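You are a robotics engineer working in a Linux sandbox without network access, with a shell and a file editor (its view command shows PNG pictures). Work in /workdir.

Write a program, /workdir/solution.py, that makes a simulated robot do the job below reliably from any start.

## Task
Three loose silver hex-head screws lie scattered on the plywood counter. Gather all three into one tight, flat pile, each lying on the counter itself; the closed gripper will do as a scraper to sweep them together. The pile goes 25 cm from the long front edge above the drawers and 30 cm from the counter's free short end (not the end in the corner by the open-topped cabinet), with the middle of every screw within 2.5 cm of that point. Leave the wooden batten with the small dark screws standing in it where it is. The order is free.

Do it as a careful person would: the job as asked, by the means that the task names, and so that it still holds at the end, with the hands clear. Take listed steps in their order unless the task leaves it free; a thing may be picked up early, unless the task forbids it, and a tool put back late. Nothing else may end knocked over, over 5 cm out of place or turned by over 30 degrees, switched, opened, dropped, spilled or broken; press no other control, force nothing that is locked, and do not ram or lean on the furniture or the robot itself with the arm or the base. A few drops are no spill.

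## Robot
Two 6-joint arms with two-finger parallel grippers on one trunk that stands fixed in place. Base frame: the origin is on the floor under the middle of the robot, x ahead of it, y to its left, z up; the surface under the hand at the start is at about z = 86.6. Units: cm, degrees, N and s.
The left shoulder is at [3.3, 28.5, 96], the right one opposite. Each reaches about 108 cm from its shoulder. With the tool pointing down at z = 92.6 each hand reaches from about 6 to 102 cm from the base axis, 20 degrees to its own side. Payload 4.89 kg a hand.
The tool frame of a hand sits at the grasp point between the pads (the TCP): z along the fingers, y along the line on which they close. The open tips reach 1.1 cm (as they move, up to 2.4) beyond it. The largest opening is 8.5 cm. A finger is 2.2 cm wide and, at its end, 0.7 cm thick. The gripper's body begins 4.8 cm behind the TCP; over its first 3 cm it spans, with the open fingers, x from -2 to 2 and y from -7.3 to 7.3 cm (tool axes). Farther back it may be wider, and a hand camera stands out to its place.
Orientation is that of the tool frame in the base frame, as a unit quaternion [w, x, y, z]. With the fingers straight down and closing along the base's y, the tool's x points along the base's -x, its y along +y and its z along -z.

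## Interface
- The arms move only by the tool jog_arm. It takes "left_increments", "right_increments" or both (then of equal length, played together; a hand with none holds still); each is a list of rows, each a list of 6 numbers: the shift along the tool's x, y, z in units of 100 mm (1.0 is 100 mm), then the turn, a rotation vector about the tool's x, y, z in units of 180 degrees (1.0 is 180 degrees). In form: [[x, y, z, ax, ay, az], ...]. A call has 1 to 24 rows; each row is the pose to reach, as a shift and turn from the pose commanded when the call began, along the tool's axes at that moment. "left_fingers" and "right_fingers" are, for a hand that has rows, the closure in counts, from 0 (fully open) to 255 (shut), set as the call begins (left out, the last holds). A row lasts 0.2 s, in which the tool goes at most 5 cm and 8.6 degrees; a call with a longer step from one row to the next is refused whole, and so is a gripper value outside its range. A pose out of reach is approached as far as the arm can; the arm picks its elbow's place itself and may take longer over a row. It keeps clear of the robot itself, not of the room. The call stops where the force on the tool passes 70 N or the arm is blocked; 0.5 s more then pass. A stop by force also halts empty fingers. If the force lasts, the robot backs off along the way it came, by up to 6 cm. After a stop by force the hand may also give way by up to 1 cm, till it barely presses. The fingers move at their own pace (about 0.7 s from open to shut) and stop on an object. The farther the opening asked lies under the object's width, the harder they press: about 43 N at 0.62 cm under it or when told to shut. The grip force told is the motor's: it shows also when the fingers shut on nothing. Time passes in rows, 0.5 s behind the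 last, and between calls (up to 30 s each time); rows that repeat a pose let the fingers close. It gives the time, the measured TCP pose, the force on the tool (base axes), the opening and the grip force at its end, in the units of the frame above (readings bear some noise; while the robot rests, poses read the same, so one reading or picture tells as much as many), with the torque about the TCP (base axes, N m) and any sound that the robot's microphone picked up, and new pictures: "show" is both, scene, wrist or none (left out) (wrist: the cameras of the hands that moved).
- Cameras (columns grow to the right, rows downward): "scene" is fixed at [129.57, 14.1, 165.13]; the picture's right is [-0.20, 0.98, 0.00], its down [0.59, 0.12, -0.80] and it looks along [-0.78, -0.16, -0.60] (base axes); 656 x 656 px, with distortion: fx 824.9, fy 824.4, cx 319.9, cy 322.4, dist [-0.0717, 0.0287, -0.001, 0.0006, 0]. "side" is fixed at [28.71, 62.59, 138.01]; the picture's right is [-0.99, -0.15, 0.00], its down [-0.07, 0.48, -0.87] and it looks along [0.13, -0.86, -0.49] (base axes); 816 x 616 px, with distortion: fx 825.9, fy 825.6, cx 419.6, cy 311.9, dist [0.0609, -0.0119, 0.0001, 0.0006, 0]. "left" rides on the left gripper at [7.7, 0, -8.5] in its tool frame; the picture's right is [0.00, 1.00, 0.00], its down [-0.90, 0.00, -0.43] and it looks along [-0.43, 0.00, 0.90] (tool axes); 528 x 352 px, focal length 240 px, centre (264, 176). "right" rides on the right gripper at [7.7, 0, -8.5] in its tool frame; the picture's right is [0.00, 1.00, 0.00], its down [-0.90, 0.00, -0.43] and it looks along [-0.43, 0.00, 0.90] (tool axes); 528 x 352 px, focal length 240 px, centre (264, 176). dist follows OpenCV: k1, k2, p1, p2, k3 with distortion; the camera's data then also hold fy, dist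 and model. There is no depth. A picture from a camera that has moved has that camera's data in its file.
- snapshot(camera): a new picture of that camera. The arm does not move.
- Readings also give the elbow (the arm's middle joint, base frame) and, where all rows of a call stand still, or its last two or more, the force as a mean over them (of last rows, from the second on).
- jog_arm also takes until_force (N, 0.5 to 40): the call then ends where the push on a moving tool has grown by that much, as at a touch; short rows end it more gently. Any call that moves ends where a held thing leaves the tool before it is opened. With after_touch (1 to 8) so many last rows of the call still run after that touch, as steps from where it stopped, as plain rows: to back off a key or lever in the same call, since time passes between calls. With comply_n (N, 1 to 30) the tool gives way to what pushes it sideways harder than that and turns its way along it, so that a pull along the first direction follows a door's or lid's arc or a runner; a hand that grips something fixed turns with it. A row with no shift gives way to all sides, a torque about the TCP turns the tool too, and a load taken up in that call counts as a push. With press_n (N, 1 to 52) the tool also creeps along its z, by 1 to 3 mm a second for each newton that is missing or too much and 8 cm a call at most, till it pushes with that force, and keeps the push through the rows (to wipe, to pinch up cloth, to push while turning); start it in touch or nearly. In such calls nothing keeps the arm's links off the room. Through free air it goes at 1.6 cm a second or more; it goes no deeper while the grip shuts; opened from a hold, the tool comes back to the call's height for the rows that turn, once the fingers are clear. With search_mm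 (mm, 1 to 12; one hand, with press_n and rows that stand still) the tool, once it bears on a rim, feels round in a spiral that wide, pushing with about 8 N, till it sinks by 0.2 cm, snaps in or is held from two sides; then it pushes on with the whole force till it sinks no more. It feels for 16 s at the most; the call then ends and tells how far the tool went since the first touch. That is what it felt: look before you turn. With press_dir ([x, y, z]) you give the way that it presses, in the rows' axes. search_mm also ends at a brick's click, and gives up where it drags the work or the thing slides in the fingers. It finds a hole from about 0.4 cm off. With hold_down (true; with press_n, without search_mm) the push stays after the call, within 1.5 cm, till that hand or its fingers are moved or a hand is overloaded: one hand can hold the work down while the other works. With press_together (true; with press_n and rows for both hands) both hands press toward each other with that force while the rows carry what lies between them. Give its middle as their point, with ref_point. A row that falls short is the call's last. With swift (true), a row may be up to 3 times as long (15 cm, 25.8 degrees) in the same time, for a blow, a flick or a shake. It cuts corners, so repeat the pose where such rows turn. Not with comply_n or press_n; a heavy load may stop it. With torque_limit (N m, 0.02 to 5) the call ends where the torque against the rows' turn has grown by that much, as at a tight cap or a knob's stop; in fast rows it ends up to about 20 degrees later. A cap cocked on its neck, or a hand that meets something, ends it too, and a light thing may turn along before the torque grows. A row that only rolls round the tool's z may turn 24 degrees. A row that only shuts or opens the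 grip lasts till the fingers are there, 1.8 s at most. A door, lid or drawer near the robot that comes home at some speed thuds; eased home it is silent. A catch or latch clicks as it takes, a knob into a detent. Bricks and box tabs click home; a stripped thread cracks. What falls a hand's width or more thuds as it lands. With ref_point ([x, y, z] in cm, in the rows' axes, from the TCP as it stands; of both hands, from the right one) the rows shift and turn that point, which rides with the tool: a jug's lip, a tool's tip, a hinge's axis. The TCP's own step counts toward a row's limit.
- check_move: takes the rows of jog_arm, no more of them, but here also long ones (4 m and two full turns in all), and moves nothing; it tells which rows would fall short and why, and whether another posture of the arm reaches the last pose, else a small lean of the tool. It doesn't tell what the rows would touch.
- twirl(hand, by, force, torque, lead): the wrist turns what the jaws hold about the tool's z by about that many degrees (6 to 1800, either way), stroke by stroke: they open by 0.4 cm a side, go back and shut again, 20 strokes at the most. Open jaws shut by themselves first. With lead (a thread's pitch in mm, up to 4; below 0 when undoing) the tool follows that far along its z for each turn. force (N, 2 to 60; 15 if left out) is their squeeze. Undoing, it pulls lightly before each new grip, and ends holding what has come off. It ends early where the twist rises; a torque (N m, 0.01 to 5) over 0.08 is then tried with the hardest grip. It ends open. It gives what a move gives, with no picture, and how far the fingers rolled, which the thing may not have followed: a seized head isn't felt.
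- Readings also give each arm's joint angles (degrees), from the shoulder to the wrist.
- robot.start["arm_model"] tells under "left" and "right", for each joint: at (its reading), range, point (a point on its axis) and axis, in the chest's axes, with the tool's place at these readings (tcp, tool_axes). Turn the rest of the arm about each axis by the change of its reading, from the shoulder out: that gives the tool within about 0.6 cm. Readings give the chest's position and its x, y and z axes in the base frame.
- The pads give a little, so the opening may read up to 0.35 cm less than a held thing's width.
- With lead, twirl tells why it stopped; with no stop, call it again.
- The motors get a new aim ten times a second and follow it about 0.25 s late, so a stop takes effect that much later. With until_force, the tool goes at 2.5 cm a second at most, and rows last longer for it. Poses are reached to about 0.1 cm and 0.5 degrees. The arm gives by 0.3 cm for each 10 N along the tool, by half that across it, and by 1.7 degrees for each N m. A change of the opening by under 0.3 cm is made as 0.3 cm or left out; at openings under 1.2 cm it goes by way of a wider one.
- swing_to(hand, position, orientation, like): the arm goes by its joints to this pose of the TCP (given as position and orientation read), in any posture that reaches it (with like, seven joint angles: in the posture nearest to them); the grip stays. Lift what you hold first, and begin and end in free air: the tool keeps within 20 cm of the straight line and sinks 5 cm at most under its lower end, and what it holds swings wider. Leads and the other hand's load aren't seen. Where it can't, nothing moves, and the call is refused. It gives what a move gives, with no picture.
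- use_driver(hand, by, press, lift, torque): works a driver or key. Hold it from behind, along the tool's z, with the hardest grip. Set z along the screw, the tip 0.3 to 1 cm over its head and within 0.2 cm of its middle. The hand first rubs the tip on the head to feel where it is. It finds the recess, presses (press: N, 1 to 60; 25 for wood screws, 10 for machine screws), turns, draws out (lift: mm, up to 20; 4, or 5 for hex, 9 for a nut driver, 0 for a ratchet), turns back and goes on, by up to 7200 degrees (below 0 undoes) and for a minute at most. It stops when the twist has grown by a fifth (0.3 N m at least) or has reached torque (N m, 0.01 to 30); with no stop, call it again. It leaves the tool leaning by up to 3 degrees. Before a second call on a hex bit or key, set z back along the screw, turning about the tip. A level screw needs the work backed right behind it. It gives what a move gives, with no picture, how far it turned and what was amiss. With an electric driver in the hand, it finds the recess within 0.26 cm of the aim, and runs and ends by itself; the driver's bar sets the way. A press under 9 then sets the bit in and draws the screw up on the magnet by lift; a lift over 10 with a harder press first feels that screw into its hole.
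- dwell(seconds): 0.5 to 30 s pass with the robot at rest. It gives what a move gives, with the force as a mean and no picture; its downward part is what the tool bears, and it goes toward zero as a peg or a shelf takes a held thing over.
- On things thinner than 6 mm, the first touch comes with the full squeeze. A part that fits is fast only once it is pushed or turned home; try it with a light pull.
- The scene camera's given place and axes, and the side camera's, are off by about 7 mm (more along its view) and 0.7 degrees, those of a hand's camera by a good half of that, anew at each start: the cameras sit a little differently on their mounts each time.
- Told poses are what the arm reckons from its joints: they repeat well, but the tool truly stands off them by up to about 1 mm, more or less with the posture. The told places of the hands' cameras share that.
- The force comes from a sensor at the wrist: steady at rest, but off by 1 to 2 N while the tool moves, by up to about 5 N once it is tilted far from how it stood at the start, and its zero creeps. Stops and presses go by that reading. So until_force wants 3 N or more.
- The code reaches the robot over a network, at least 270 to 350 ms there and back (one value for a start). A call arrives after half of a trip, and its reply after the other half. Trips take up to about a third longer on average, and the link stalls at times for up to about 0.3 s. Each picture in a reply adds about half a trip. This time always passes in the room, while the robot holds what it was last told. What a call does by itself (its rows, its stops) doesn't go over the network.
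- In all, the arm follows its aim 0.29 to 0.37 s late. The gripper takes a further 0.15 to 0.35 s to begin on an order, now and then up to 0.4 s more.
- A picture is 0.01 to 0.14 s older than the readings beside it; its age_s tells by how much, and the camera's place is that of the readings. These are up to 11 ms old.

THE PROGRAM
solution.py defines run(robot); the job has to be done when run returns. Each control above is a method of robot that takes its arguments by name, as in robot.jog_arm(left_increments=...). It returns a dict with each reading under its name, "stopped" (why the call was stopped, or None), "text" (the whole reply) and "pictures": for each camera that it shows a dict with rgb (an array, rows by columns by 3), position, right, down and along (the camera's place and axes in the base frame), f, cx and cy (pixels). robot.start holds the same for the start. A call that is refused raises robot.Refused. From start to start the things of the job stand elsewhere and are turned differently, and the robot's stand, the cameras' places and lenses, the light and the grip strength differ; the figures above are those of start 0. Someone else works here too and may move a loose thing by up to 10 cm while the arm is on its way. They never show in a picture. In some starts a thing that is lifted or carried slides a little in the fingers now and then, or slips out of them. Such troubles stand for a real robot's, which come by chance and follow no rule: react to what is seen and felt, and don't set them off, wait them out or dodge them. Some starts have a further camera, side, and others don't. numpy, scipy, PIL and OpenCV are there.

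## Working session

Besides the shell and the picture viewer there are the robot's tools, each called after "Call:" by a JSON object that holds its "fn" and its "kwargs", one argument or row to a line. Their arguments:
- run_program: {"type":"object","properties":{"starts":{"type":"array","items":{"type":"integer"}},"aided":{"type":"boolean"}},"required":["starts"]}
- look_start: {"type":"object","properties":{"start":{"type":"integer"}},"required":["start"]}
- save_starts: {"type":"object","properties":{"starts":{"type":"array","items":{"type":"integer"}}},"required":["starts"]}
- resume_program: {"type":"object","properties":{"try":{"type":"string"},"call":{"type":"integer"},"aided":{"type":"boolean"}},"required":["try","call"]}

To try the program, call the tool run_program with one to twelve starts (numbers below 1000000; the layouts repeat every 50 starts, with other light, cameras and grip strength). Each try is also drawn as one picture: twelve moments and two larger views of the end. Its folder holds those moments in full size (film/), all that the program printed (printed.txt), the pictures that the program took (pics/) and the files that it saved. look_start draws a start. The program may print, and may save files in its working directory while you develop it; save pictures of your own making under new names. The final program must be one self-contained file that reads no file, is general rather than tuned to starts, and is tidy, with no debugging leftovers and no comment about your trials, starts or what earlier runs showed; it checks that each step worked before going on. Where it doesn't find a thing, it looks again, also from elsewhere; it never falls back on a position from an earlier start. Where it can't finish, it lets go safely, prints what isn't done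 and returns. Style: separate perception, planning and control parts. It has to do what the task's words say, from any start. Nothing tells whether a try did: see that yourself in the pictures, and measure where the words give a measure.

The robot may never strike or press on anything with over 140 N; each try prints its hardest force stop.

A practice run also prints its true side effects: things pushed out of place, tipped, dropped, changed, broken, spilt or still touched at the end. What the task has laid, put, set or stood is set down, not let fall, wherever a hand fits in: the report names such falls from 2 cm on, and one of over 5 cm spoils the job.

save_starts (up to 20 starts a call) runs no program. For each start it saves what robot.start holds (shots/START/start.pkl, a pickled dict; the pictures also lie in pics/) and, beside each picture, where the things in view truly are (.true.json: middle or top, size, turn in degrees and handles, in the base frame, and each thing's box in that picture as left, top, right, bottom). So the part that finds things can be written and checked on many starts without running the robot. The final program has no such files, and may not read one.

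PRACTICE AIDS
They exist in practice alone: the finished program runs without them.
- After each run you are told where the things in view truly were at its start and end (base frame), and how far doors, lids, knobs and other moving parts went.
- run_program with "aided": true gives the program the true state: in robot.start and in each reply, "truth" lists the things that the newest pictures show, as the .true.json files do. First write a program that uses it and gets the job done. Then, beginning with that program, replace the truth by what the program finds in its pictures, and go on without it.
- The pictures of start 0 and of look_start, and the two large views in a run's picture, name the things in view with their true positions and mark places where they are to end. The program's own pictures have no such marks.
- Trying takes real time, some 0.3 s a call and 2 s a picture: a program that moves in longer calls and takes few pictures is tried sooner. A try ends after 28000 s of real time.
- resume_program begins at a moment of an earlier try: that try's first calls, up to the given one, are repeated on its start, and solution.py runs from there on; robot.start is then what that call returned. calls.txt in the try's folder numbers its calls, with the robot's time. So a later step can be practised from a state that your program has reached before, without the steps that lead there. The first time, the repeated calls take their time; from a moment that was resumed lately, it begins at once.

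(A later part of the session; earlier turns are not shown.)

Call:
{"fn": "run_program", "kwargs": {
  "starts": [85,86,87,88,89,129,131,150,251,352,453,554],
  "aided": false
}}

```text
start 85: the program ran to its end; ended at 226 s after 67 calls; force stops 0; side effects: none; picture: runs/017_start85/film.png
truly, at the start (base frame, cm): lag screw middle [33.6, -9.3, 87.3], turned 110.0 degrees; kitchen sub-top top [53.0, 85.0, 86.6], turned 90.0 degrees; lag screw middle [35.4, 10.8, 87.3], turned 110.0 degrees; lag screw middle [63.2, -0.5, 87.3], turned 110.0 degrees; first cleat screw middle [50.8, 18.8, 92.2], slid to 0.0 (shut 0.0, open 1.8); second cleat screw middle [50.3, 28.8, 92.2], slid to 0.0 (shut 0.0, open 1.8); cabinet cleat middle [50.0, 33.8, 88.5], turned 93.0 degrees; third cleat screw middle [49.7, 38.8, 92.2], slid to 0.0 (shut 0.0, open 1.8); end cabinet drawer middle [42.7, 3.0, 74.4], slid to 0.0 (shut 0.0, open 42.0); fourth cleat screw middle [49.2, 48.8, 92.2], slid to 0.0 (shut 0.0, open 1.8); hammer middle [89.0, 20.0, 104.6], turned 92.0 degrees
truly, at the end (base frame, cm): lag screw middle [44.6, -4.9, 87.3], turned -93.0 degrees; kitchen sub-top top [53.0, 85.0, 86.6], turned 90.0 degrees; lag screw middle [47.6, -4.8, 87.3], turned 88.0 degrees; lag screw middle [45.9, -4.8, 87.2], turned 90.0 degrees; fourth cleat screw middle [49.2, 48.8, 92.2], slid to 0.0 (shut 0.0, open 1.8); first cleat screw middle [50.8, 18.8, 92.2], slid to 0.0 (shut 0.0, open 1.8); third cleat screw middle [49.7, 38.8, 92.2], slid to 0.0 (shut 0.0, open 1.8); cabinet cleat middle [50.0, 33.8, 88.5], turned 93.0 degrees; second cleat screw middle [50.3, 28.8, 92.2], slid to 0.0 (shut 0.0, open 1.8); end cabinet drawer middle [42.7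, 3.0, 74.4], slid to 0.0 (shut 0.0, open 42.0); knob cabinet top drawer middle [42.9, 59.0, 75.6], slid to 0.0 (shut 0.0, open 42.0)
truly, parts that move: first cleat screw slides from 0 (shut) to 18 (open) mm: 0 at the start, 0 to 0 on the way, 0 at the end; second cleat screw slides from 0 (shut) to 18 (open) mm: 0 at the start, 0 to 0 on the way, 0 at the end; third cleat screw slides from 0 (shut) to 18 (open) mm: 0 at the start, 0 to 0 on the way, 0 at the end; end cabinet drawer slides from 0 (shut) to 420 (open) mm: 0 at the start, 0 to 0 on the way, 0 at the end; fourth cleat screw slides from 0 (shut) to 18 (open) mm: 0 at the start, 0 to 0 on the way, 0 at the end; knob cabinet top drawer slides from 0 (shut) to 420 (open) mm: 0 at the start, 0 to 0 on the way, 0 at the end
Done: the screws lie 0.2, 1.5, 1.5 cm from the goal.

start 86: the program ran to its end; ended at 208 s after 62 calls; force stops 0; side effects: none; picture: runs/017_start86/film.png
truly, at the start (base frame, cm): lag screw middle [38.4, -7.8, 87.3], turned 110.0 degrees; lag screw middle [35.2, 9.2, 87.3], turned 110.0 degrees; lag screw middle [58.4, 0.0, 87.3], turned 110.0 degrees; first cleat screw middle [50.8, 18.7, 92.2], slid to 0.0 (shut 0.0, open 1.8); second cleat screw middle [50.3, 28.7, 92.2], slid to 0.0 (shut 0.0, open 1.8); third cleat screw middle [49.7, 38.7, 92.2], slid to 0.0 (shut 0.0, open 1.8); cabinet cleat middle [50.0, 33.7, 88.5], turned 93.0 degrees; fourth cleat screw middle [49.2, 48.7, 92.2], slid to 0.0 (shut 0.0, open 1.8); hammer middle [89.0, 20.0, 104.6], turned 92.0 degrees; end cabinet drawer middle [42.7, 3.0, 74.4], slid to 0.0 (shut 0.0, open 42.0)
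truly, at the end (base frame, cm): lag screw middle [46.0, -5.0, 87.3], turned 104.0 degrees; lag screw middle [47.3, -4.2, 87.1], turned 107.0 degrees; lag screw middle [44.6, -5.2, 87.3], turned -69.0 degrees; fourth cleat screw middle [49.2, 48.7, 92.2], slid to 0.0 (shut 0.0, open 1.8); first cleat screw middle [50.8, 18.7, 92.2], slid to 0.0 (shut 0.0, open 1.8); third cleat screw middle [49.7, 38.7, 92.2], slid to 0.0 (shut 0.0, open 1.8); cabinet cleat middle [50.0, 33.7, 88.5], turned 93.0 degrees; second cleat screw middle [50.3, 28.7, 92.2], slid to 0.0 (shut 0.0, open 1.8); end cabinet drawer middle [42.7, 3.0, 74.4], slid to 0.0 (shut 0.0, open 42.0); cabinet hinge middle [50.2, -16.0, 72.1], turned -171.0 degrees; knob cabinet top drawer middle [42.9, 59.0, 75.6], slid to 0.0 (shut 0.0, open 42.0); cabinet hinge middle [34.4, -16.0, 72.1], turned -2.0 degrees; cabinet hinge middle [66.1, -16.0, 72.1], turned 3.0 degrees
truly, parts that move: first cleat screw slides from 0 (shut) to 18 (open) mm: 0 at the start, 0 to 0 on the way, 0 at the end; second cleat screw slides from 0 (shut) to 18 (open) mm: 0 at the start, 0 to 0 on the way, 0 at the end; third cleat screw slides from 0 (shut) to 18 (open) mm: 0 at the start, 0 to 0 on the way, 0 at the end; fourth cleat screw slides from 0 (shut) to 18 (open) mm: 0 at the start, 0 to 0 on the way, 0 at the end; end cabinet drawer slides from 0 (shut) to 420 (open) mm: 0 at the start, 0 to 0 on the way, 0 at the end; knob cabinet top drawer slides from 0 (shut) to 420 (open) mm: 0 at the start, 0 to 0 on the way, 0 at the end
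Done: the screws lie 1.4, 0.1, 1.5 cm from the goal.

start 87: the program ran to its end; ended at 218 s after 67 calls; force stops 0; side effects: none; picture: runs/017_start87/film.png
truly, at the start (base frame, cm): lag screw middle [38.2, -10.5, 87.3], turned 110.0 degrees; lag screw middle [41.8, 15.2, 87.3], turned 110.0 degrees; lag screw middle [68.2, 5.3, 87.3], turned 110.0 degrees; first cleat screw middle [57.4, 25.0, 92.2], slid to 0.0 (shut 0.0, open 1.8); second cleat screw middle [56.9, 35.0, 92.2], slid to 0.0 (shut 0.0, open 1.8); cabinet cleat middle [56.6, 40.0, 88.5], turned 93.0 degrees; third cleat screw middle [56.3, 45.0, 92.2], slid to 0.0 (shut 0.0, open 1.8); hammer middle [94.0, 20.0, 104.6], turned 92.0 degrees; fourth cleat screw middle [55.8, 55.0, 92.2], slid to 0.0 (shut 0.0, open 1.8)
truly, at the end (base frame, cm): lag screw middle [51.0, -5.1, 87.3], turned -76.0 degrees; lag screw middle [52.6, -4.6, 87.1], turned 101.0 degrees; lag screw middle [49.6, -4.9, 87.2], turned 101.0 degrees; fourth cleat screw middle [55.8, 55.0, 92.2], slid to 0.0 (shut 0.0, open 1.8); third cleat screw middle [56.3, 45.0, 92.2], slid to 0.0 (shut 0.0, open 1.8); first cleat screw middle [57.4, 25.0, 92.2], slid to 0.0 (shut 0.0, open 1.8); second cleat screw middle [56.9, 35.0, 92.2], slid to 0.0 (shut 0.0, open 1.8); cabinet cleat middle [56.6, 40.0, 88.5], turned 93.0 degrees
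truly, parts that move: first cleat screw slides from 0 (shut) to 18 (open) mm: 0 at the start, 0 to 0 on the way, 0 at the end; second cleat screw slides from 0 (shut) to 18 (open) mm: 0 at the start, 0 to 0 on the way, 0 at the end; third cleat screw slides from 0 (shut) to 18 (open) mm: 0 at the start, 0 to 0 on the way, 0 at the end; fourth cleat screw slides from 0 (shut) to 18 (open) mm: 0 at the start, 0 to 0 on the way, 0 at the end; knob cabinet top drawer slides from 0 (shut) to 420 (open) mm: 0 at the start, 0 to 0 on the way, 0 at the end; end cabinet drawer slides from 0 (shut) to 420 (open) mm: 0 at the start, 0 to 0 on the way, 0 at the end
Done: the screws lie 1.6, 0.3, 1.4 cm from the goal.

start 88: the program ran to its end; ended at 240 s after 73 calls; force stops 0; side effects: none; picture: runs/017_start88/film.png
truly, at the start (base frame, cm): lag screw middle [35.2, -2.7, 87.3], turned 110.0 degrees; kitchen sub-top top [58.0, 85.0, 86.6], turned 90.0 degrees; lag screw middle [38.4, 9.5, 87.3], turned 110.0 degrees; lag screw middle [66.1, 0.6, 87.3], turned 110.0 degrees; first cleat screw middle [55.8, 19.4, 92.2], slid to 0.0 (shut 0.0, open 1.8); second cleat screw middle [55.3, 29.4, 92.2], slid to 0.0 (shut 0.0, open 1.8); third cleat screw middle [54.7, 39.4, 92.2], slid to 0.0 (shut 0.0, open 1.8); cabinet cleat middle [55.0, 34.4, 88.5], turned 93.0 degrees; fourth cleat screw middle [54.2, 49.4, 92.2], slid to 0.0 (shut 0.0, open 1.8); hammer middle [94.0, 20.0, 104.6], turned 92.0 degrees; cabinet hinge middle [55.2, -16.0, 72.1], turned -171.0 degrees; end cabinet drawer middle [47.7, 3.0, 74.4], slid to 0.0 (shut 0.0, open 42.0)
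truly, at the end (base frame, cm): lag screw middle [49.7, -4.4, 87.3], turned 89.0 degrees; kitchen sub-top top [58.0, 85.0, 86.6], turned 90.0 degrees; lag screw middle [52.6, -4.9, 87.3], turned 89.0 degrees; lag screw middle [50.9, -5.0, 87.2], turned -94.0 degrees; fourth cleat screw middle [54.2, 49.4, 92.2], slid to 0.0 (shut 0.0, open 1.8); first cleat screw middle [55.8, 19.4, 92.2], slid to 0.0 (shut 0.0, open 1.8); third cleat screw middle [54.7, 39.4, 92.2], slid to 0.0 (shut 0.0, open 1.8); end cabinet drawer middle [47.7, 3.0, 74.4], slid to 0.0 (shut 0.0, open 42.0); cabinet cleat middle [55.0, 34.4, 88.5], turned 93.0 degrees; second cleat screw middle [55.3, 29.4, 92.2], slid to 0.0 (shut 0.0, open 1.8); cabinet hinge middle [55.2, -16.0, 72.1], turned -171.0 degrees; knob cabinet top drawer middle [47.9, 59.0, 75.6], slid to 0.0 (shut 0.0, open 42.0); cabinet hinge middle [39.4, -16.0, 72.1], turned -2.0 degrees; cabinet hinge middle [71.1, -16.0, 72.1], turned 3.0 degrees
truly, parts that move: first cleat screw slides from 0 (shut) to 18 (open) mm: 0 at the start, 0 to 0 on the way, 0 at the end; second cleat screw slides from 0 (shut) to 18 (open) mm: 0 at the start, 0 to 0 on the way, 0 at the end; third cleat screw slides from 0 (shut) to 18 (open) mm: 0 at the start, 0 to 0 on the way, 0 at the end; fourth cleat screw slides from 0 (shut) to 18 (open) mm: 0 at the start, 0 to 0 on the way, 0 at the end; end cabinet drawer slides from 0 (shut) to 420 (open) mm: 0 at the start, 0 to 0 on the way, 0 at the end; knob cabinet top drawer slides from 0 (shut) to 420 (open) mm: 0 at the start, 0 to 0 on the way, 0 at the end
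Done: the screws lie 1.5, 0.2, 1.5 cm from the goal.

start 89: the program ran to its end; ended at 228 s after 67 calls; force stops 0; side effects: none; picture: runs/017_start89/film.png
truly, at the start (base frame, cm): lag screw middle [36.8, -16.0, 87.3], turned 110.0 degrees; lag screw middle [39.9, 12.4, 87.3], turned 110.0 degrees; lag screw middle [62.2, 0.8, 87.3], turned 110.0 degrees; first cleat screw middle [55.8, 19.7, 92.2], slid to 0.0 (shut 0.0, open 1.8); second cleat screw middle [55.3, 29.7, 92.2], slid to 0.0 (shut 0.0, open 1.8); cabinet cleat middle [55.0, 34.7, 88.5], turned 93.0 degrees; third cleat screw middle [54.7, 39.7, 92.2], slid to 0.0 (shut 0.0, open 1.8); fourth cleat screw middle [54.2, 49.7, 92.2], slid to 0.0 (shut 0.0, open 1.8); end cabinet drawer middle [47.7, 3.0, 74.4], slid to 0.0 (shut 0.0, open 42.0); hammer middle [94.0, 20.0, 104.6], turned 92.0 degrees
truly, at the end (base frame, cm): lag screw middle [49.8, -5.6, 87.3], turned 119.0 degrees; lag screw middle [52.3, -4.1, 87.3], turned 119.0 degrees; lag screw middle [51.1, -4.9, 87.3], turned -61.0 degrees; fourth cleat screw middle [54.2, 49.7, 92.2], slid to 0.0 (shut 0.0, open 1.8); first cleat screw middle [55.8, 19.7, 92.2], slid to 0.0 (shut 0.0, open 1.8); third cleat screw middle [54.7, 39.7, 92.2], slid to 0.0 (shut 0.0, open 1.8); end cabinet drawer middle [47.7, 3.0, 74.4], slid to 0.0 (shut 0.0, open 42.0); cabinet cleat middle [55.0, 34.7, 88.5], turned 93.0 degrees; second cleat screw middle [55.3, 29.7, 92.2], slid to 0.0 (shut 0.0, open 1.8); knob cabinet top drawer middle [47.9, 59.0, 75.6], slid to 0.0 (shut 0.0, open 42.0)
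truly, parts that move: first cleat screw slides from 0 (shut) to 18 (open) mm: 0 at the start, 0 to 0 on the way, 0 at the end; second cleat screw slides from 0 (shut) to 18 (open) mm: 0 at the start, 0 to 0 on the way, 0 at the end; third cleat screw slides from 0 (shut) to 18 (open) mm: 0 at the start, 0 to 0 on the way, 0 at the end; fourth cleat screw slides from 0 (shut) to 18 (open) mm: 0 at the start, 0 to 0 on the way, 0 at the end; end cabinet drawer slides from 0 (shut) to 420 (open) mm: 0 at the start, 0 to 0 on the way, 0 at the end; knob cabinet top drawer slides from 0 (shut) to 420 (open) mm: 0 at the start, 0 to 0 on the way, 0 at the end
Done: the screws lie 1.5, 0.1, 1.5 cm from the goal.

start 129: the program ran to its end; ended at 213 s after 66 calls; force stops 0; side effects: none; picture: runs/017_start129/film.png
truly, at the start (base frame, cm): lag screw middle [35.5, -18.7, 87.3], turned 110.0 degrees; lag screw middle [36.6, 11.5, 87.3], turned 110.0 degrees; lag screw middle [57.6, 0.9, 87.3], turned 110.0 degrees; first cleat screw middle [55.8, 20.0, 92.2], slid to 0.0 (shut 0.0, open 1.8); second cleat screw middle [55.3, 30.0, 92.2], slid to 0.0 (shut 0.0, open 1.8); third cleat screw middle [54.7, 40.0, 92.2], slid to 0.0 (shut 0.0, open 1.8); cabinet cleat middle [55.0, 35.0, 88.5], turned 93.0 degrees; fourth cleat screw middle [54.2, 50.0, 92.2], slid to 0.0 (shut 0.0, open 1.8); hammer middle [94.0, 20.0, 104.6], turned 92.0 degrees; end cabinet drawer middle [47.7, 3.0, 74.4], slid to 0.0 (shut 0.0, open 42.0)
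truly, at the end (base frame, cm): lag screw middle [50.1, -6.2, 87.1], turned 158.0 degrees; lag screw middle [50.4, -4.7, 87.3], turned 159.0 degrees; lag screw middle [51.5, -3.6, 87.3], turned -23.0 degrees; fourth cleat screw middle [54.2, 50.0, 92.2], slid to 0.0 (shut 0.0, open 1.8); first cleat screw middle [55.8, 20.0, 92.2], slid to 0.0 (shut 0.0, open 1.8); third cleat screw middle [54.7, 40.0, 92.2], slid to 0.0 (shut 0.0, open 1.8); end cabinet drawer middle [47.7, 3.0, 74.4], slid to 0.0 (shut 0.0, open 42.0); second cleat screw middle [55.3, 30.0, 92.2], slid to 0.0 (shut 0.0, open 1.8); cabinet cleat middle [55.0, 35.0, 88.5], turned 93.0 degrees; knob cabinet top drawer middle [47.9, 59.0, 75.6], slid to 0.0 (shut 0.0, open 42.0)
truly, parts that move: first cleat screw slides from 0 (shut) to 18 (open) mm: 0 at the start, 0 to 0 on the way, 0 at the end; second cleat screw slides from 0 (shut) to 18 (open) mm: 0 at the start, 0 to 0 on the way, 0 at the end; third cleat screw slides from 0 (shut) to 18 (open) mm: 0 at the start, 0 to 0 on the way, 0 at the end; fourth cleat screw slides from 0 (shut) to 18 (open) mm: 0 at the start, 0 to 0 on the way, 0 at the end; end cabinet drawer slides from 0 (shut) to 420 (open) mm: 0 at the start, 0 to 0 on the way, 0 at the end; knob cabinet top drawer slides from 0 (shut) to 420 (open) mm: 0 at the start, 0 to 0 on the way, 0 at the end
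Done: the screws lie 1.5, 1.4, 0.6 cm from the goal.

start 131: the program ran to its end; ended at 215 s after 70 calls; force stops 0; side effects: none; picture: runs/017_start131/film.png
truly, at the start (base frame, cm): lag screw middle [32.2, -10.0, 87.3], turned 110.0 degrees; lag screw middle [28.5, 15.9, 87.3], turned 110.0 degrees; lag screw middle [58.5, 5.8, 87.3], turned 110.0 degrees; first cleat screw middle [49.3, 25.0, 92.2], slid to 0.0 (shut 0.0, open 1.8); second cleat screw middle [48.7, 35.0, 92.2], slid to 0.0 (shut 0.0, open 1.8); third cleat screw middle [48.2, 45.0, 92.2], slid to 0.0 (shut 0.0, open 1.8); cabinet cleat middle [48.5, 40.0, 88.5], turned 93.0 degrees; hammer middle [89.0, 20.0, 104.6], turned 92.0 degrees; fourth cleat screw middle [47.7, 55.0, 92.2], slid to 0.0 (shut 0.0, open 1.8)
truly, at the end (base frame, cm): lag screw middle [45.0, -5.8, 87.3], turned 130.0 degrees; lag screw middle [46.0, -5.0, 87.2], turned -46.0 degrees; lag screw middle [47.5, -4.3, 87.2], turned 142.0 degrees; fourth cleat screw middle [47.7, 55.0, 92.2], slid to 0.0 (shut 0.0, open 1.8); third cleat screw middle [48.2, 45.0, 92.2], slid to 0.0 (shut 0.0, open 1.8); second cleat screw middle [48.7, 35.0, 92.2], slid to 0.0 (shut 0.0, open 1.8); cabinet cleat middle [48.5, 40.0, 88.5], turned 93.0 degrees; first cleat screw middle [49.3, 25.0, 92.2], slid to 0.0 (shut 0.0, open 1.8); end cabinet drawer middle [42.7, 3.0, 74.4], slid to 0.0 (shut 0.0, open 42.0); knob cabinet top drawer middle [42.9, 59.0, 75.6], slid to 0.0 (shut 0.0, open 42.0)
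truly, parts that move: first cleat screw slides from 0 (shut) to 18 (open) mm: 0 at the start, 0 to 0 on the way, 0 at the end; second cleat screw slides from 0 (shut) to 18 (open) mm: 0 at the start, 0 to 0 on the way, 0 at the end; third cleat screw slides from 0 (shut) to 18 (open) mm: 0 at the start, 0 to 0 on the way, 0 at the end; fourth cleat screw slides from 0 (shut) to 18 (open) mm: 0 at the start, 0 to 0 on the way, 0 at the end; knob cabinet top drawer slides from 0 (shut) to 420 (open) mm: 0 at the start, 0 to 0 on the way, 0 at the end; end cabinet drawer slides from 0 (shut) to 420 (open) mm: 0 at the start, 0 to 0 on the way, 0 at the end
Done: the screws lie 0.0, 1.4, 1.5 cm from the goal.

start 150: the program ran to its end; ended at 240 s after 72 calls; force stops 0; side effects: none; picture: runs/017_start150/film.png
truly, at the start (base frame, cm): lag screw middle [38.8, -8.5, 87.3], turned 110.0 degrees; lag screw middle [39.2, 8.5, 87.3], turned 110.0 degrees; lag screw middle [65.6, -2.8, 87.3], turned 110.0 degrees; first cleat screw middle [55.8, 16.2, 92.2], slid to 0.0 (shut 0.0, open 1.8); second cleat screw middle [55.3, 26.2, 92.2], slid to 0.0 (shut 0.0, open 1.8); cabinet cleat middle [55.0, 31.2, 88.5], turned 93.0 degrees; third cleat screw middle [54.7, 36.2, 92.2], slid to 0.0 (shut 0.0, open 1.8); end cabinet drawer middle [47.7, -2.0, 74.4], slid to 0.0 (shut 0.0, open 42.0)
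truly, at the end (base frame, cm): lag screw middle [49.6, -9.7, 87.2], turned -93.0 degrees; lag screw middle [52.6, -9.4, 87.3], turned 91.0 degrees; lag screw middle [51.1, -10.0, 87.3], turned 91.0 degrees; first cleat screw middle [55.8, 16.2, 92.2], slid to 0.0 (shut 0.0, open 1.8); third cleat screw middle [54.7, 36.2, 92.2], slid to 0.0 (shut 0.0, open 1.8); end cabinet drawer middle [47.7, -2.0, 74.4], slid to 0.0 (shut 0.0, open 42.0); cabinet cleat middle [55.0, 31.2, 88.5], turned 93.0 degrees; second cleat screw middle [55.3, 26.2, 92.2], slid to 0.0 (shut 0.0, open 1.8)
truly, parts that move: first cleat screw slides from 0 (shut) to 18 (open) mm: 0 at the start, 0 to 0 on the way, 0 at the end; second cleat screw slides from 0 (shut) to 18 (open) mm: 0 at the start, 0 to 0 on the way, 0 at the end; third cleat screw slides from 0 (shut) to 18 (open) mm: 0 at the start, 0 to 0 on the way, 0 at the end; end cabinet drawer slides from 0 (shut) to 420 (open) mm: 0 at the start, 0 to 0 on the way, 0 at the end; knob cabinet top drawer slides from 0 (shut) to 420 (open) mm: 0 at the start, 0 to 0 on the way, 0 at the end
Done: the screws lie 0.1, 1.5, 1.5 cm from the goal.

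start 251: the program ran to its end; ended at 216 s after 66 calls; force stops 0; side effects: none; picture: runs/017_start251/film.png
truly, at the start (base frame, cm): lag screw middle [41.9, -14.7, 87.3], turned 110.0 degrees; lag screw middle [38.6, 17.9, 87.3], turned 110.0 degrees; lag screw middle [66.1, 6.2, 87.3], turned 110.0 degrees; second cleat screw middle [55.3, 35.2, 92.2], slid to 0.0 (shut 0.0, open 1.8); first cleat screw middle [55.8, 25.2, 92.2], slid to 0.0 (shut 0.0, open 1.8); third cleat screw middle [54.7, 45.2, 92.2], slid to 0.0 (shut 0.0, open 1.8); cabinet cleat middle [55.0, 40.2, 88.5], turned 93.0 degrees; fourth cleat screw middle [54.2, 55.2, 92.2], slid to 0.0 (shut 0.0, open 1.8); hammer middle [94.0, 25.0, 104.6], turned 92.0 degrees; end cabinet drawer middle [47.7, 8.0, 74.4], slid to 0.0 (shut 0.0, open 42.0)
truly, at the end (base frame, cm): lag screw middle [50.7, -1.4, 87.1], turned 165.0 degrees; lag screw middle [51.3, 1.4, 87.3], turned -18.0 degrees; lag screw middle [51.2, 0.0, 87.3], turned 166.0 degrees; fourth cleat screw middle [54.2, 55.2, 92.2], slid to 0.0 (shut 0.0, open 1.8); first cleat screw middle [55.8, 25.2, 92.2], slid to 0.0 (shut 0.0, open 1.8); third cleat screw middle [54.7, 45.2, 92.2], slid to 0.0 (shut 0.0, open 1.8); second cleat screw middle [55.3, 35.2, 92.2], slid to 0.0 (shut 0.0, open 1.8); cabinet cleat middle [55.0, 40.2, 88.5], turned 93.0 degrees; end cabinet drawer middle [47.7, 8.0, 74.4], slid to 0.0 (shut 0.0, open 42.0); knob cabinet top drawer middle [47.9, 64.0, 75.6], slid to 0.0 (shut 0.0, open 42.0)
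truly, parts that move: second cleat screw slides from 0 (shut) to 18 (open) mm: 0 at the start, 0 to 0 on the way, 0 at the end; first cleat screw slides from 0 (shut) to 18 (open) mm: 0 at the start, 0 to 0 on the way, 0 at the end; third cleat screw slides from 0 (shut) to 18 (open) mm: 0 at the start, 0 to 0 on the way, 0 at the end; fourth cleat screw slides from 0 (shut) to 18 (open) mm: 0 at the start, 0 to 0 on the way, 0 at the end; end cabinet drawer slides from 0 (shut) to 420 (open) mm: 0 at the start, 0 to 0 on the way, 0 at the end; knob cabinet top drawer slides from 0 (shut) to 420 (open) mm: 0 at the start, 0 to 0 on the way, 0 at the end
Done: the screws lie 1.5, 1.5, 0.3 cm from the goal.

start 352: the program ran to its end; ended at 277 s after 84 calls; force stops 0; side effects: none; picture: runs/017_start352/film.png
truly, at the start (base frame, cm): lag screw middle [31.7, -6.4, 87.3], turned 110.0 degrees; lag screw middle [32.9, 3.5, 87.3], turned 110.0 degrees; lag screw middle [54.1, -3.8, 87.3], turned 110.0 degrees; first cleat screw middle [50.8, 14.4, 92.2], slid to 0.0 (shut 0.0, open 1.8); second cleat screw middle [50.3, 24.4, 92.2], slid to 0.0 (shut 0.0, open 1.8); cabinet cleat middle [50.0, 29.4, 88.5], turned 93.0 degrees; third cleat screw middle [49.7, 34.4, 92.2], slid to 0.0 (shut 0.0, open 1.8); end cabinet drawer middle [42.7, -2.0, 74.4], slid to 0.0 (shut 0.0, open 42.0)
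truly, at the end (base frame, cm): lag screw middle [45.0, -8.7, 87.3], turned 45.0 degrees; lag screw middle [46.7, -11.1, 87.3], turned -131.0 degrees; lag screw middle [45.8, -10.0, 87.3], turned 48.0 degrees; first cleat screw middle [50.8, 14.4, 92.2], slid to 0.0 (shut 0.0, open 1.8); third cleat screw middle [49.7, 34.4, 92.2], slid to 0.0 (shut 0.0, open 1.8); end cabinet drawer middle [42.7, -2.0, 74.4], slid to 0.0 (shut 0.0, open 42.0); cabinet cleat middle [50.0, 29.4, 88.5], turned 93.0 degrees; second cleat screw middle [50.3, 24.4, 92.2], slid to 0.0 (shut 0.0, open 1.8); knob cabinet top drawer middle [42.9, 54.0, 75.6], slid to 0.0 (shut 0.0, open 42.0)
truly, parts that move: first cleat screw slides from 0 (shut) to 18 (open) mm: 0 at the start, 0 to 0 on the way, 0 at the end; second cleat screw slides from 0 (shut) to 18 (open) mm: 0 at the start, 0 to 0 on the way, 0 at the end; third cleat screw slides from 0 (shut) to 18 (open) mm: 0 at the start, 0 to 0 on the way, 0 at the end; end cabinet drawer slides from 0 (shut) to 420 (open) mm: 0 at the start, 0 to 0 on the way, 0 at the end; knob cabinet top drawer slides from 0 (shut) to 420 (open) mm: 0 at the start, 0 to 0 on the way, 0 at the end
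Done: the screws lie 0.3, 1.6, 1.4 cm from the goal.

start 453: the program ran to its end; ended at 223 s after 67 calls; force stops 0; side effects: none; picture: runs/017_start453/film.png
truly, at the start (base frame, cm): lag screw middle [34.4, -15.0, 87.3], turned 110.0 degrees; lag screw middle [35.7, 4.8, 87.3], turned 110.0 degrees; lag screw middle [64.0, -3.6, 87.3], turned 110.0 degrees; first cleat screw middle [50.8, 15.6, 92.2], slid to 0.0 (shut 0.0, open 1.8); second cleat screw middle [50.3, 25.6, 92.2], slid to 0.0 (shut 0.0, open 1.8); cabinet cleat middle [50.0, 30.6, 88.5], turned 93.0 degrees; third cleat screw middle [49.7, 35.6, 92.2], slid to 0.0 (shut 0.0, open 1.8); hammer middle [89.0, 15.0, 104.6], turned 92.0 degrees; end cabinet drawer middle [42.7, -2.0, 74.4], slid to 0.0 (shut 0.0, open 42.0)
truly, at the end (base frame, cm): lag screw middle [46.3, -10.3, 87.3], turned 100.0 degrees; lag screw middle [47.6, -10.0, 87.3], turned 106.0 degrees; lag screw middle [44.7, -10.6, 87.3], turned -74.0 degrees; first cleat screw middle [50.8, 15.6, 92.2], slid to 0.0 (shut 0.0, open 1.8); third cleat screw middle [49.7, 35.6, 92.2], slid to 0.0 (shut 0.0, open 1.8); end cabinet drawer middle [42.7, -2.0, 74.4], slid to 0.0 (shut 0.0, open 42.0); cabinet cleat middle [50.0, 30.6, 88.5], turned 93.0 degrees; second cleat screw middle [50.3, 25.6, 92.2], slid to 0.0 (shut 0.0, open 1.8)
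truly, parts that move: first cleat screw slides from 0 (shut) to 18 (open) mm: 0 at the start, 0 to 0 on the way, 0 at the end; second cleat screw slides from 0 (shut) to 18 (open) mm: 0 at the start, 0 to 0 on the way, 0 at the end; third cleat screw slides from 0 (shut) to 18 (open) mm: 0 at the start, 0 to 0 on the way, 0 at the end; end cabinet drawer slides from 0 (shut) to 420 (open) mm: 0 at the start, 0 to 0 on the way, 0 at the end; knob cabinet top drawer slides from 0 (shut) to 420 (open) mm: 0 at the start, 0 to 0 on the way, 0 at the end
Done: the screws lie 0.4, 1.5, 1.5 cm from the goal.

start 554: the program ran to its end; ended at 238 s after 71 calls; force stops 0; side effects: none; picture: runs/017_start554/film.png
truly, at the start (base frame, cm): lag screw middle [37.5, 0.7, 87.3], turned 110.0 degrees; kitchen sub-top top [58.0, 90.0, 86.6], turned 90.0 degrees; lag screw middle [33.5, 13.9, 87.3], turned 110.0 degrees; lag screw middle [69.3, 7.1, 87.3], turned 110.0 degrees; first cleat screw middle [55.8, 25.0, 92.2], slid to 0.0 (shut 0.0, open 1.8); second cleat screw middle [55.3, 35.0, 92.2], slid to 0.0 (shut 0.0, open 1.8); cabinet cleat middle [55.0, 40.0, 88.5], turned 93.0 degrees; third cleat screw middle [54.7, 45.0, 92.2], slid to 0.0 (shut 0.0, open 1.8); fourth cleat screw middle [54.2, 55.0, 92.2], slid to 0.0 (shut 0.0, open 1.8); end cabinet drawer middle [47.7, 8.0, 74.4], slid to 0.0 (shut 0.0, open 42.0); cabinet hinge middle [55.2, -11.0, 72.1], turned -171.0 degrees; cabinet hinge middle [71.1, -11.0, 72.1], turned 3.0 degrees
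truly, at the end (base frame, cm): lag screw middle [49.7, 0.3, 87.2], turned 72.0 degrees; kitchen sub-top top [58.0, 90.0, 86.6], turned 90.0 degrees; lag screw middle [51.1, 0.0, 87.1], turned 75.0 degrees; lag screw middle [52.6, 0.1, 87.1], turned 78.0 degrees; fourth cleat screw middle [54.2, 55.0, 92.2], slid to 0.0 (shut 0.0, open 1.8); third cleat screw middle [54.7, 45.0, 92.2], slid to 0.0 (shut 0.0, open 1.8); first cleat screw middle [55.8, 25.0, 92.2], slid to 0.0 (shut 0.0, open 1.8); second cleat screw middle [55.3, 35.0, 92.2], slid to 0.0 (shut 0.0, open 1.8); cabinet cleat middle [55.0, 40.0, 88.5], turned 93.0 degrees; end cabinet drawer middle [47.7, 8.0, 74.4], slid to 0.0 (shut 0.0, open 42.0); cabinet hinge middle [55.2, -11.0, 72.1], turned -171.0 degrees; knob cabinet top drawer middle [47.9, 64.0, 75.6], slid to 0.0 (shut 0.0, open 42.0); cabinet hinge middle [71.1, -11.0, 72.1], turned 3.0 degrees
truly, parts that move: first cleat screw slides from 0 (shut) to 18 (open) mm: 0 at the start, 0 to 0 on the way, 0 at the end; second cleat screw slides from 0 (shut) to 18 (open) mm: 0 at the start, 0 to 0 on the way, 0 at the end; third cleat screw slides from 0 (shut) to 18 (open) mm: 0 at the start, 0 to 0 on the way, 0 at the end; fourth cleat screw slides from 0 (shut) to 18 (open) mm: 0 at the start, 0 to 0 on the way, 0 at the end; end cabinet drawer slides from 0 (shut) to 420 (open) mm: 0 at the start, 0 to 0 on the way, 0 at the end; knob cabinet top drawer slides from 0 (shut) to 420 (open) mm: 0 at the start, 0 to 0 on the way, 0 at the end
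Done: the screws lie 0.0, 1.5, 1.5 cm from the goal.
```

```bash
cd /workdir && cp solution.py dev/sol_017.py && sed -n '/    def bundle/,/^def revise/p;/^def brushes/,/^class Planner/p' solution.py && tail -22 solution.py
```

```text
    def bundle(self, angle, count):
        """Rough poses of screws that lie side by side, too close to be picked out singly."""
        middle = np.average(self.places, weights=self.greyness)
        places = middle + 2.4j * SHANK_RADIUS * (np.arange(count) - (count - 1) / 2) * unit(angle)
        return np.c_[places.real, places.imag, np.full(count, angle)]

    def fit(self, poses):
        result = least_squares(lambda guess: self.cover(guess) - self.greyness, poses.ravel(),
                               x_scale=np.tile([0.1, 0.1, 0.04], len(poses)), ftol=1e-3, max_nfev=20)
        return result.cost, result.x.reshape(-1, 3)

    def screws(self):
        poses = self.seeds()
        if not len(poses):
            return []
        cost, poses = self.fit(poses)
        area = self.greyness.sum() / max(self.silhouette(*pose).sum() for pose in poses)
        count = min(len(poses) + (area > 1.1 * len(poses) + 1), SCREW_COUNT)
        for angle in poses[:, 2] if count > 1 else ():
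            cost, poses = min((cost, poses), self.fit(self.bundle(angle, count)), key=lambda fit: fit[0])
        for k in range(len(poses)):
            turned = poses.copy()
            turned[k, 2] += np.pi
            cost, poses = min((cost, poses), self.fit(turned), key=lambda fit: fit[0])
        cover = self.cover(poses)
        if np.minimum(cover, self.greyness).sum() < 0.56 * np.maximum(cover, self.greyness).sum():
            return []
        return [Screw(complex(x, y), wrap(angle), self.view.doubt(complex(x, y))) for x, y, angle in poses]


def find_screws(view):
    """The loose screws that lie wholly in the picture."""
    if not view.top.any():
        return []
    cm = view.focal / view.height
    ground = view.clear & ndimage.binary_fill_holes(shrink(grow(view.top, cm), cm + 1))
    weight = shrink(view.wood, 2).astype(np.float32)
    wood_warmth = (cv2.GaussianBlur(view.warmth * weight, (0, 0), 10)
                   / np.maximum(cv2.GaussianBlur(weight, (0, 0), 10), 1e-6))
    greyness = np.clip((wood_warmth - view.warmth) / WOOD_CONTRAST, 0, 1)
    grey = np.zeros(view.shape, bool)
    for pixels in patches(ground & (greyness > 0.5)):
        places = view.places(pixels)
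        if 1.0 < np.abs(places - places.mean()).max() < 10.0 and view.grain(places.mean()) < COARSEST_GRAIN:
            grey |= mask_of(pixels, view.shape)
    surroundings = ~grow(grey, 2)
    lit_wood = view.wood & (view.brightness > np.median(view.brightness[view.top]) - DEEPEST_SHADOW)
    found = []
    for pixels in patches(grow(grey, 2 + 0.7 * cm) & view.clear):
        region = mask_of(pixels, view.shape)
        if lit_wood[region & surroundings].sum() > 0.75 * (region & surroundings).sum():
            found += [screw for screw in Blob(view, pixels, greyness[region]).screws()
                      if lookup(region, view.pixels(screw.body, AXIS_HEIGHT)).min() > 0.5]
    return [screw for screw in found if view.shows(screw, 0.4)]


def revise(known, view):
def brushes(finger_places, screws):
    return any(screw.distance(finger_places).min() < FINGER_BACK + HEAD_RADIUS for screw in screws)


def straight_stroke(screw, heading, length, counter, others):
    """A straight push on the screw's side or end, begun where the finger has room."""
    ahead = unit(heading)
    toward_head = np.cos(heading - screw.angle)
    if abs(toward_head) > 0.7:
        touch = screw.middle - np.sign(toward_head) * HALF_LENGTH * unit(screw.angle) - FINGER_BACK * ahead
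        # The finger is wider than a screw, so it keeps to one side to miss a neighbour.
        touch = next((place for place in touch + 1j * ahead * np.array([0, 0.8, -0.8])
                      if not brushes(np.linspace(place, place + length * ahead, 8), others)), touch)
    else:
        touch = screw.middle + BALANCE * unit(screw.angle) - CONTACT * ahead
    for run_up in np.arange(RUN_UP, 7.0, 0.5):
        begin = touch - run_up * ahead
        if all(other.distance(begin) > FINGER_RADIUS + HEAD_RADIUS for other in others):
            break
    else:
        return None
    count = int(np.ceil((run_up + length) / STROKE_STEP)) + 1
    places = np.linspace(begin, touch + length * ahead, count)
    outcome = Screw(screw.middle + length * ahead, screw.angle)
    least_room = min(counter.room(screw.body).min() - 0.2, HEAD_RADIUS + 0.4)
    if (counter.finger_room(places).min() < 0.5
            or counter.hand_room(places, ahead).min() < 0
            or counter.room(outcome.body).min() < least_room):
        return None
    return Stroke(places, np.full(count, heading), outcome)


def confinement(screw, counter, others):
    """How much a screw is hemmed in, in the pile's way or far from it."""
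    gaps = [counter.room(screw.body), np.abs(screw.body - counter.goal) / 2]
    gaps += [other.distance(screw.body) for other in others]
    return np.exp(-np.array(gaps) / 3).mean(1).sum() + 0.005 * abs(screw.middle - counter.goal)


def freeing_stroke(screws, loose, counter):
    """The screw and straight push that best get one of the loose screws into the open."""
    options = []
    for index, degrees, length in itertools.product(loose, (0, 90, 180, 270, -20, 20, 160, 200), (2.5, 4.0, 6.0)):
        screw, others = screws[index], screws[:index] + screws[index + 1:]
        stroke = straight_stroke(screw, screw.angle + np.radians(degrees), length, counter, others)
        if stroke is None:
            continue
        swept = np.linspace(screw.body, stroke.outcome.body, 7)[1:]
        collides = (brushes(stroke.places, others)
                    or any(other.distance(swept).min() < 1.6 * SHANK_RADIUS for other in others))
        gain = confinement(screw, counter, others) - confinement(stroke.outcome, counter, others)
        options.append((gain - 0.5 * collides - 0.15 * bool(degrees % 90), index, stroke))
    if not options:
        raise Stuck("a screw lies where the fingers cannot get behind it")
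    return max(options, key=lambda option: option[0])[1:]


def lie_flat(screws):
    """Whether no screw lies across another."""
    return all(one.distance(other.body).min() > SHANK_RADIUS for one, other in itertools.permutations(screws, 2))


class Planner:
            if all(abs(other.middle - screw.middle) > 3.5 for other in self.screws):
                planner.reconsider()
        raise Stuck("the pile did not come together")

    def report(self):
        if self.counter is None or not self.screws:
            return "no screw has been moved"
        return "the screws lie %s cm from the goal" % ", ".join(
            "%.1f" % abs(screw.middle - self.counter.goal) for screw in self.screws)


def run(robot):
    job = Job(robot)
    try:
        job.do()
        print(f"Done: {job.report()}.")
    except (Stuck, robot.Refused) as trouble:
        print(f"Not done: {trouble}; {job.report()}.")
    try:
        job.hand.rise(22)
    except robot.Refused as trouble:
        print(f"The hand could not be lifted: {trouble}")
```

```bash
cd /workdir && cmp solution.py dev/sol_017.py && wc -l solution.py && grep -n "no screw has been moved" -B25 -A15 solution.py && grep -n "def screws" -A14 solution.py
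```

```text
1097 solution.py
1057-                planner.reconsider()
1058-            step = planner.next_stroke(self.screws)
1059-            if step is None:
1060-                if checked and all(screw.doubt <= SHARP for screw in self.screws):
1061-                    return
1062-                yaw = self.hand.pose[3]
1063-                self.see_closely(self.counter.goal, yaw - np.copysign(np.pi / 2, yaw))
1064-                checked = True
1065-                continue
1066-            index, stroke = step
1067-            screw, checked = self.screws[index], False
1068-            if screw.doubt > SHARP or not self.view.shows(screw, 0.4):
1069-                self.see_closely(screw.middle, self.hand.yaws_for(stroke, self.counter)[0])
1070-            else:
1071-                blocked += not self.hand.sweep(stroke, self.counter)
1072-                if blocked > MAX_BLOCKED:
1073-                    raise Stuck("the fingers were stopped again and again")
1074-                screw = self.screws[index] = stroke.outcome
1075-                self.see_closely(screw.middle, self.hand.pose[3])
1076-            if all(abs(other.middle - screw.middle) > 3.5 for other in self.screws):
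1077-                planner.reconsider()
1078-        raise Stuck("the pile did not come together")
1079-
1080-    def report(self):
1081-        if self.counter is None or not self.screws:
1082:            return "no screw has been moved"
1083-        return "the screws lie %s cm from the goal" % ", ".join(
1084-            "%.1f" % abs(screw.middle - self.counter.goal) for screw in self.screws)
1085-
1086-
1087-def run(robot):
1088-    job = Job(robot)
1089-    try:
1090-        job.do()
1091-        print(f"Done: {job.report()}.")
1092-    except (Stuck, robot.Refused) as trouble:
1093-        print(f"Not done: {trouble}; {job.report()}.")
1094-    try:
1095-        job.hand.rise(22)
1096-    except robot.Refused as trouble:
1097-        print(f"The hand could not be lifted: {trouble}")
293:    def screws(self):
294-        poses = self.seeds()
295-        if not len(poses):
296-            return []
297-        cost, poses = self.fit(poses)
298-        area = self.greyness.sum() / max(self.silhouette(*pose).sum() for pose in poses)
299-        count = min(len(poses) + (area > 1.1 * len(poses) + 1), SCREW_COUNT)
300-        for angle in poses[:, 2] if count > 1 else ():
301-            cost, poses = min((cost, poses), self.fit(self.bundle(angle, count)), key=lambda fit: fit[0])
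302-        for k in range(len(poses)):
303-            turned = poses.copy()
304-            turned[k, 2] += np.pi
305-            cost, poses = min((cost, poses), self.fit(turned), key=lambda fit: fit[0])
306-        cover = self.cover(poses)
307-        if np.minimum(cover, self.greyness).sum() < 0.56 * np.maximum(cover, self.greyness).sum():
```

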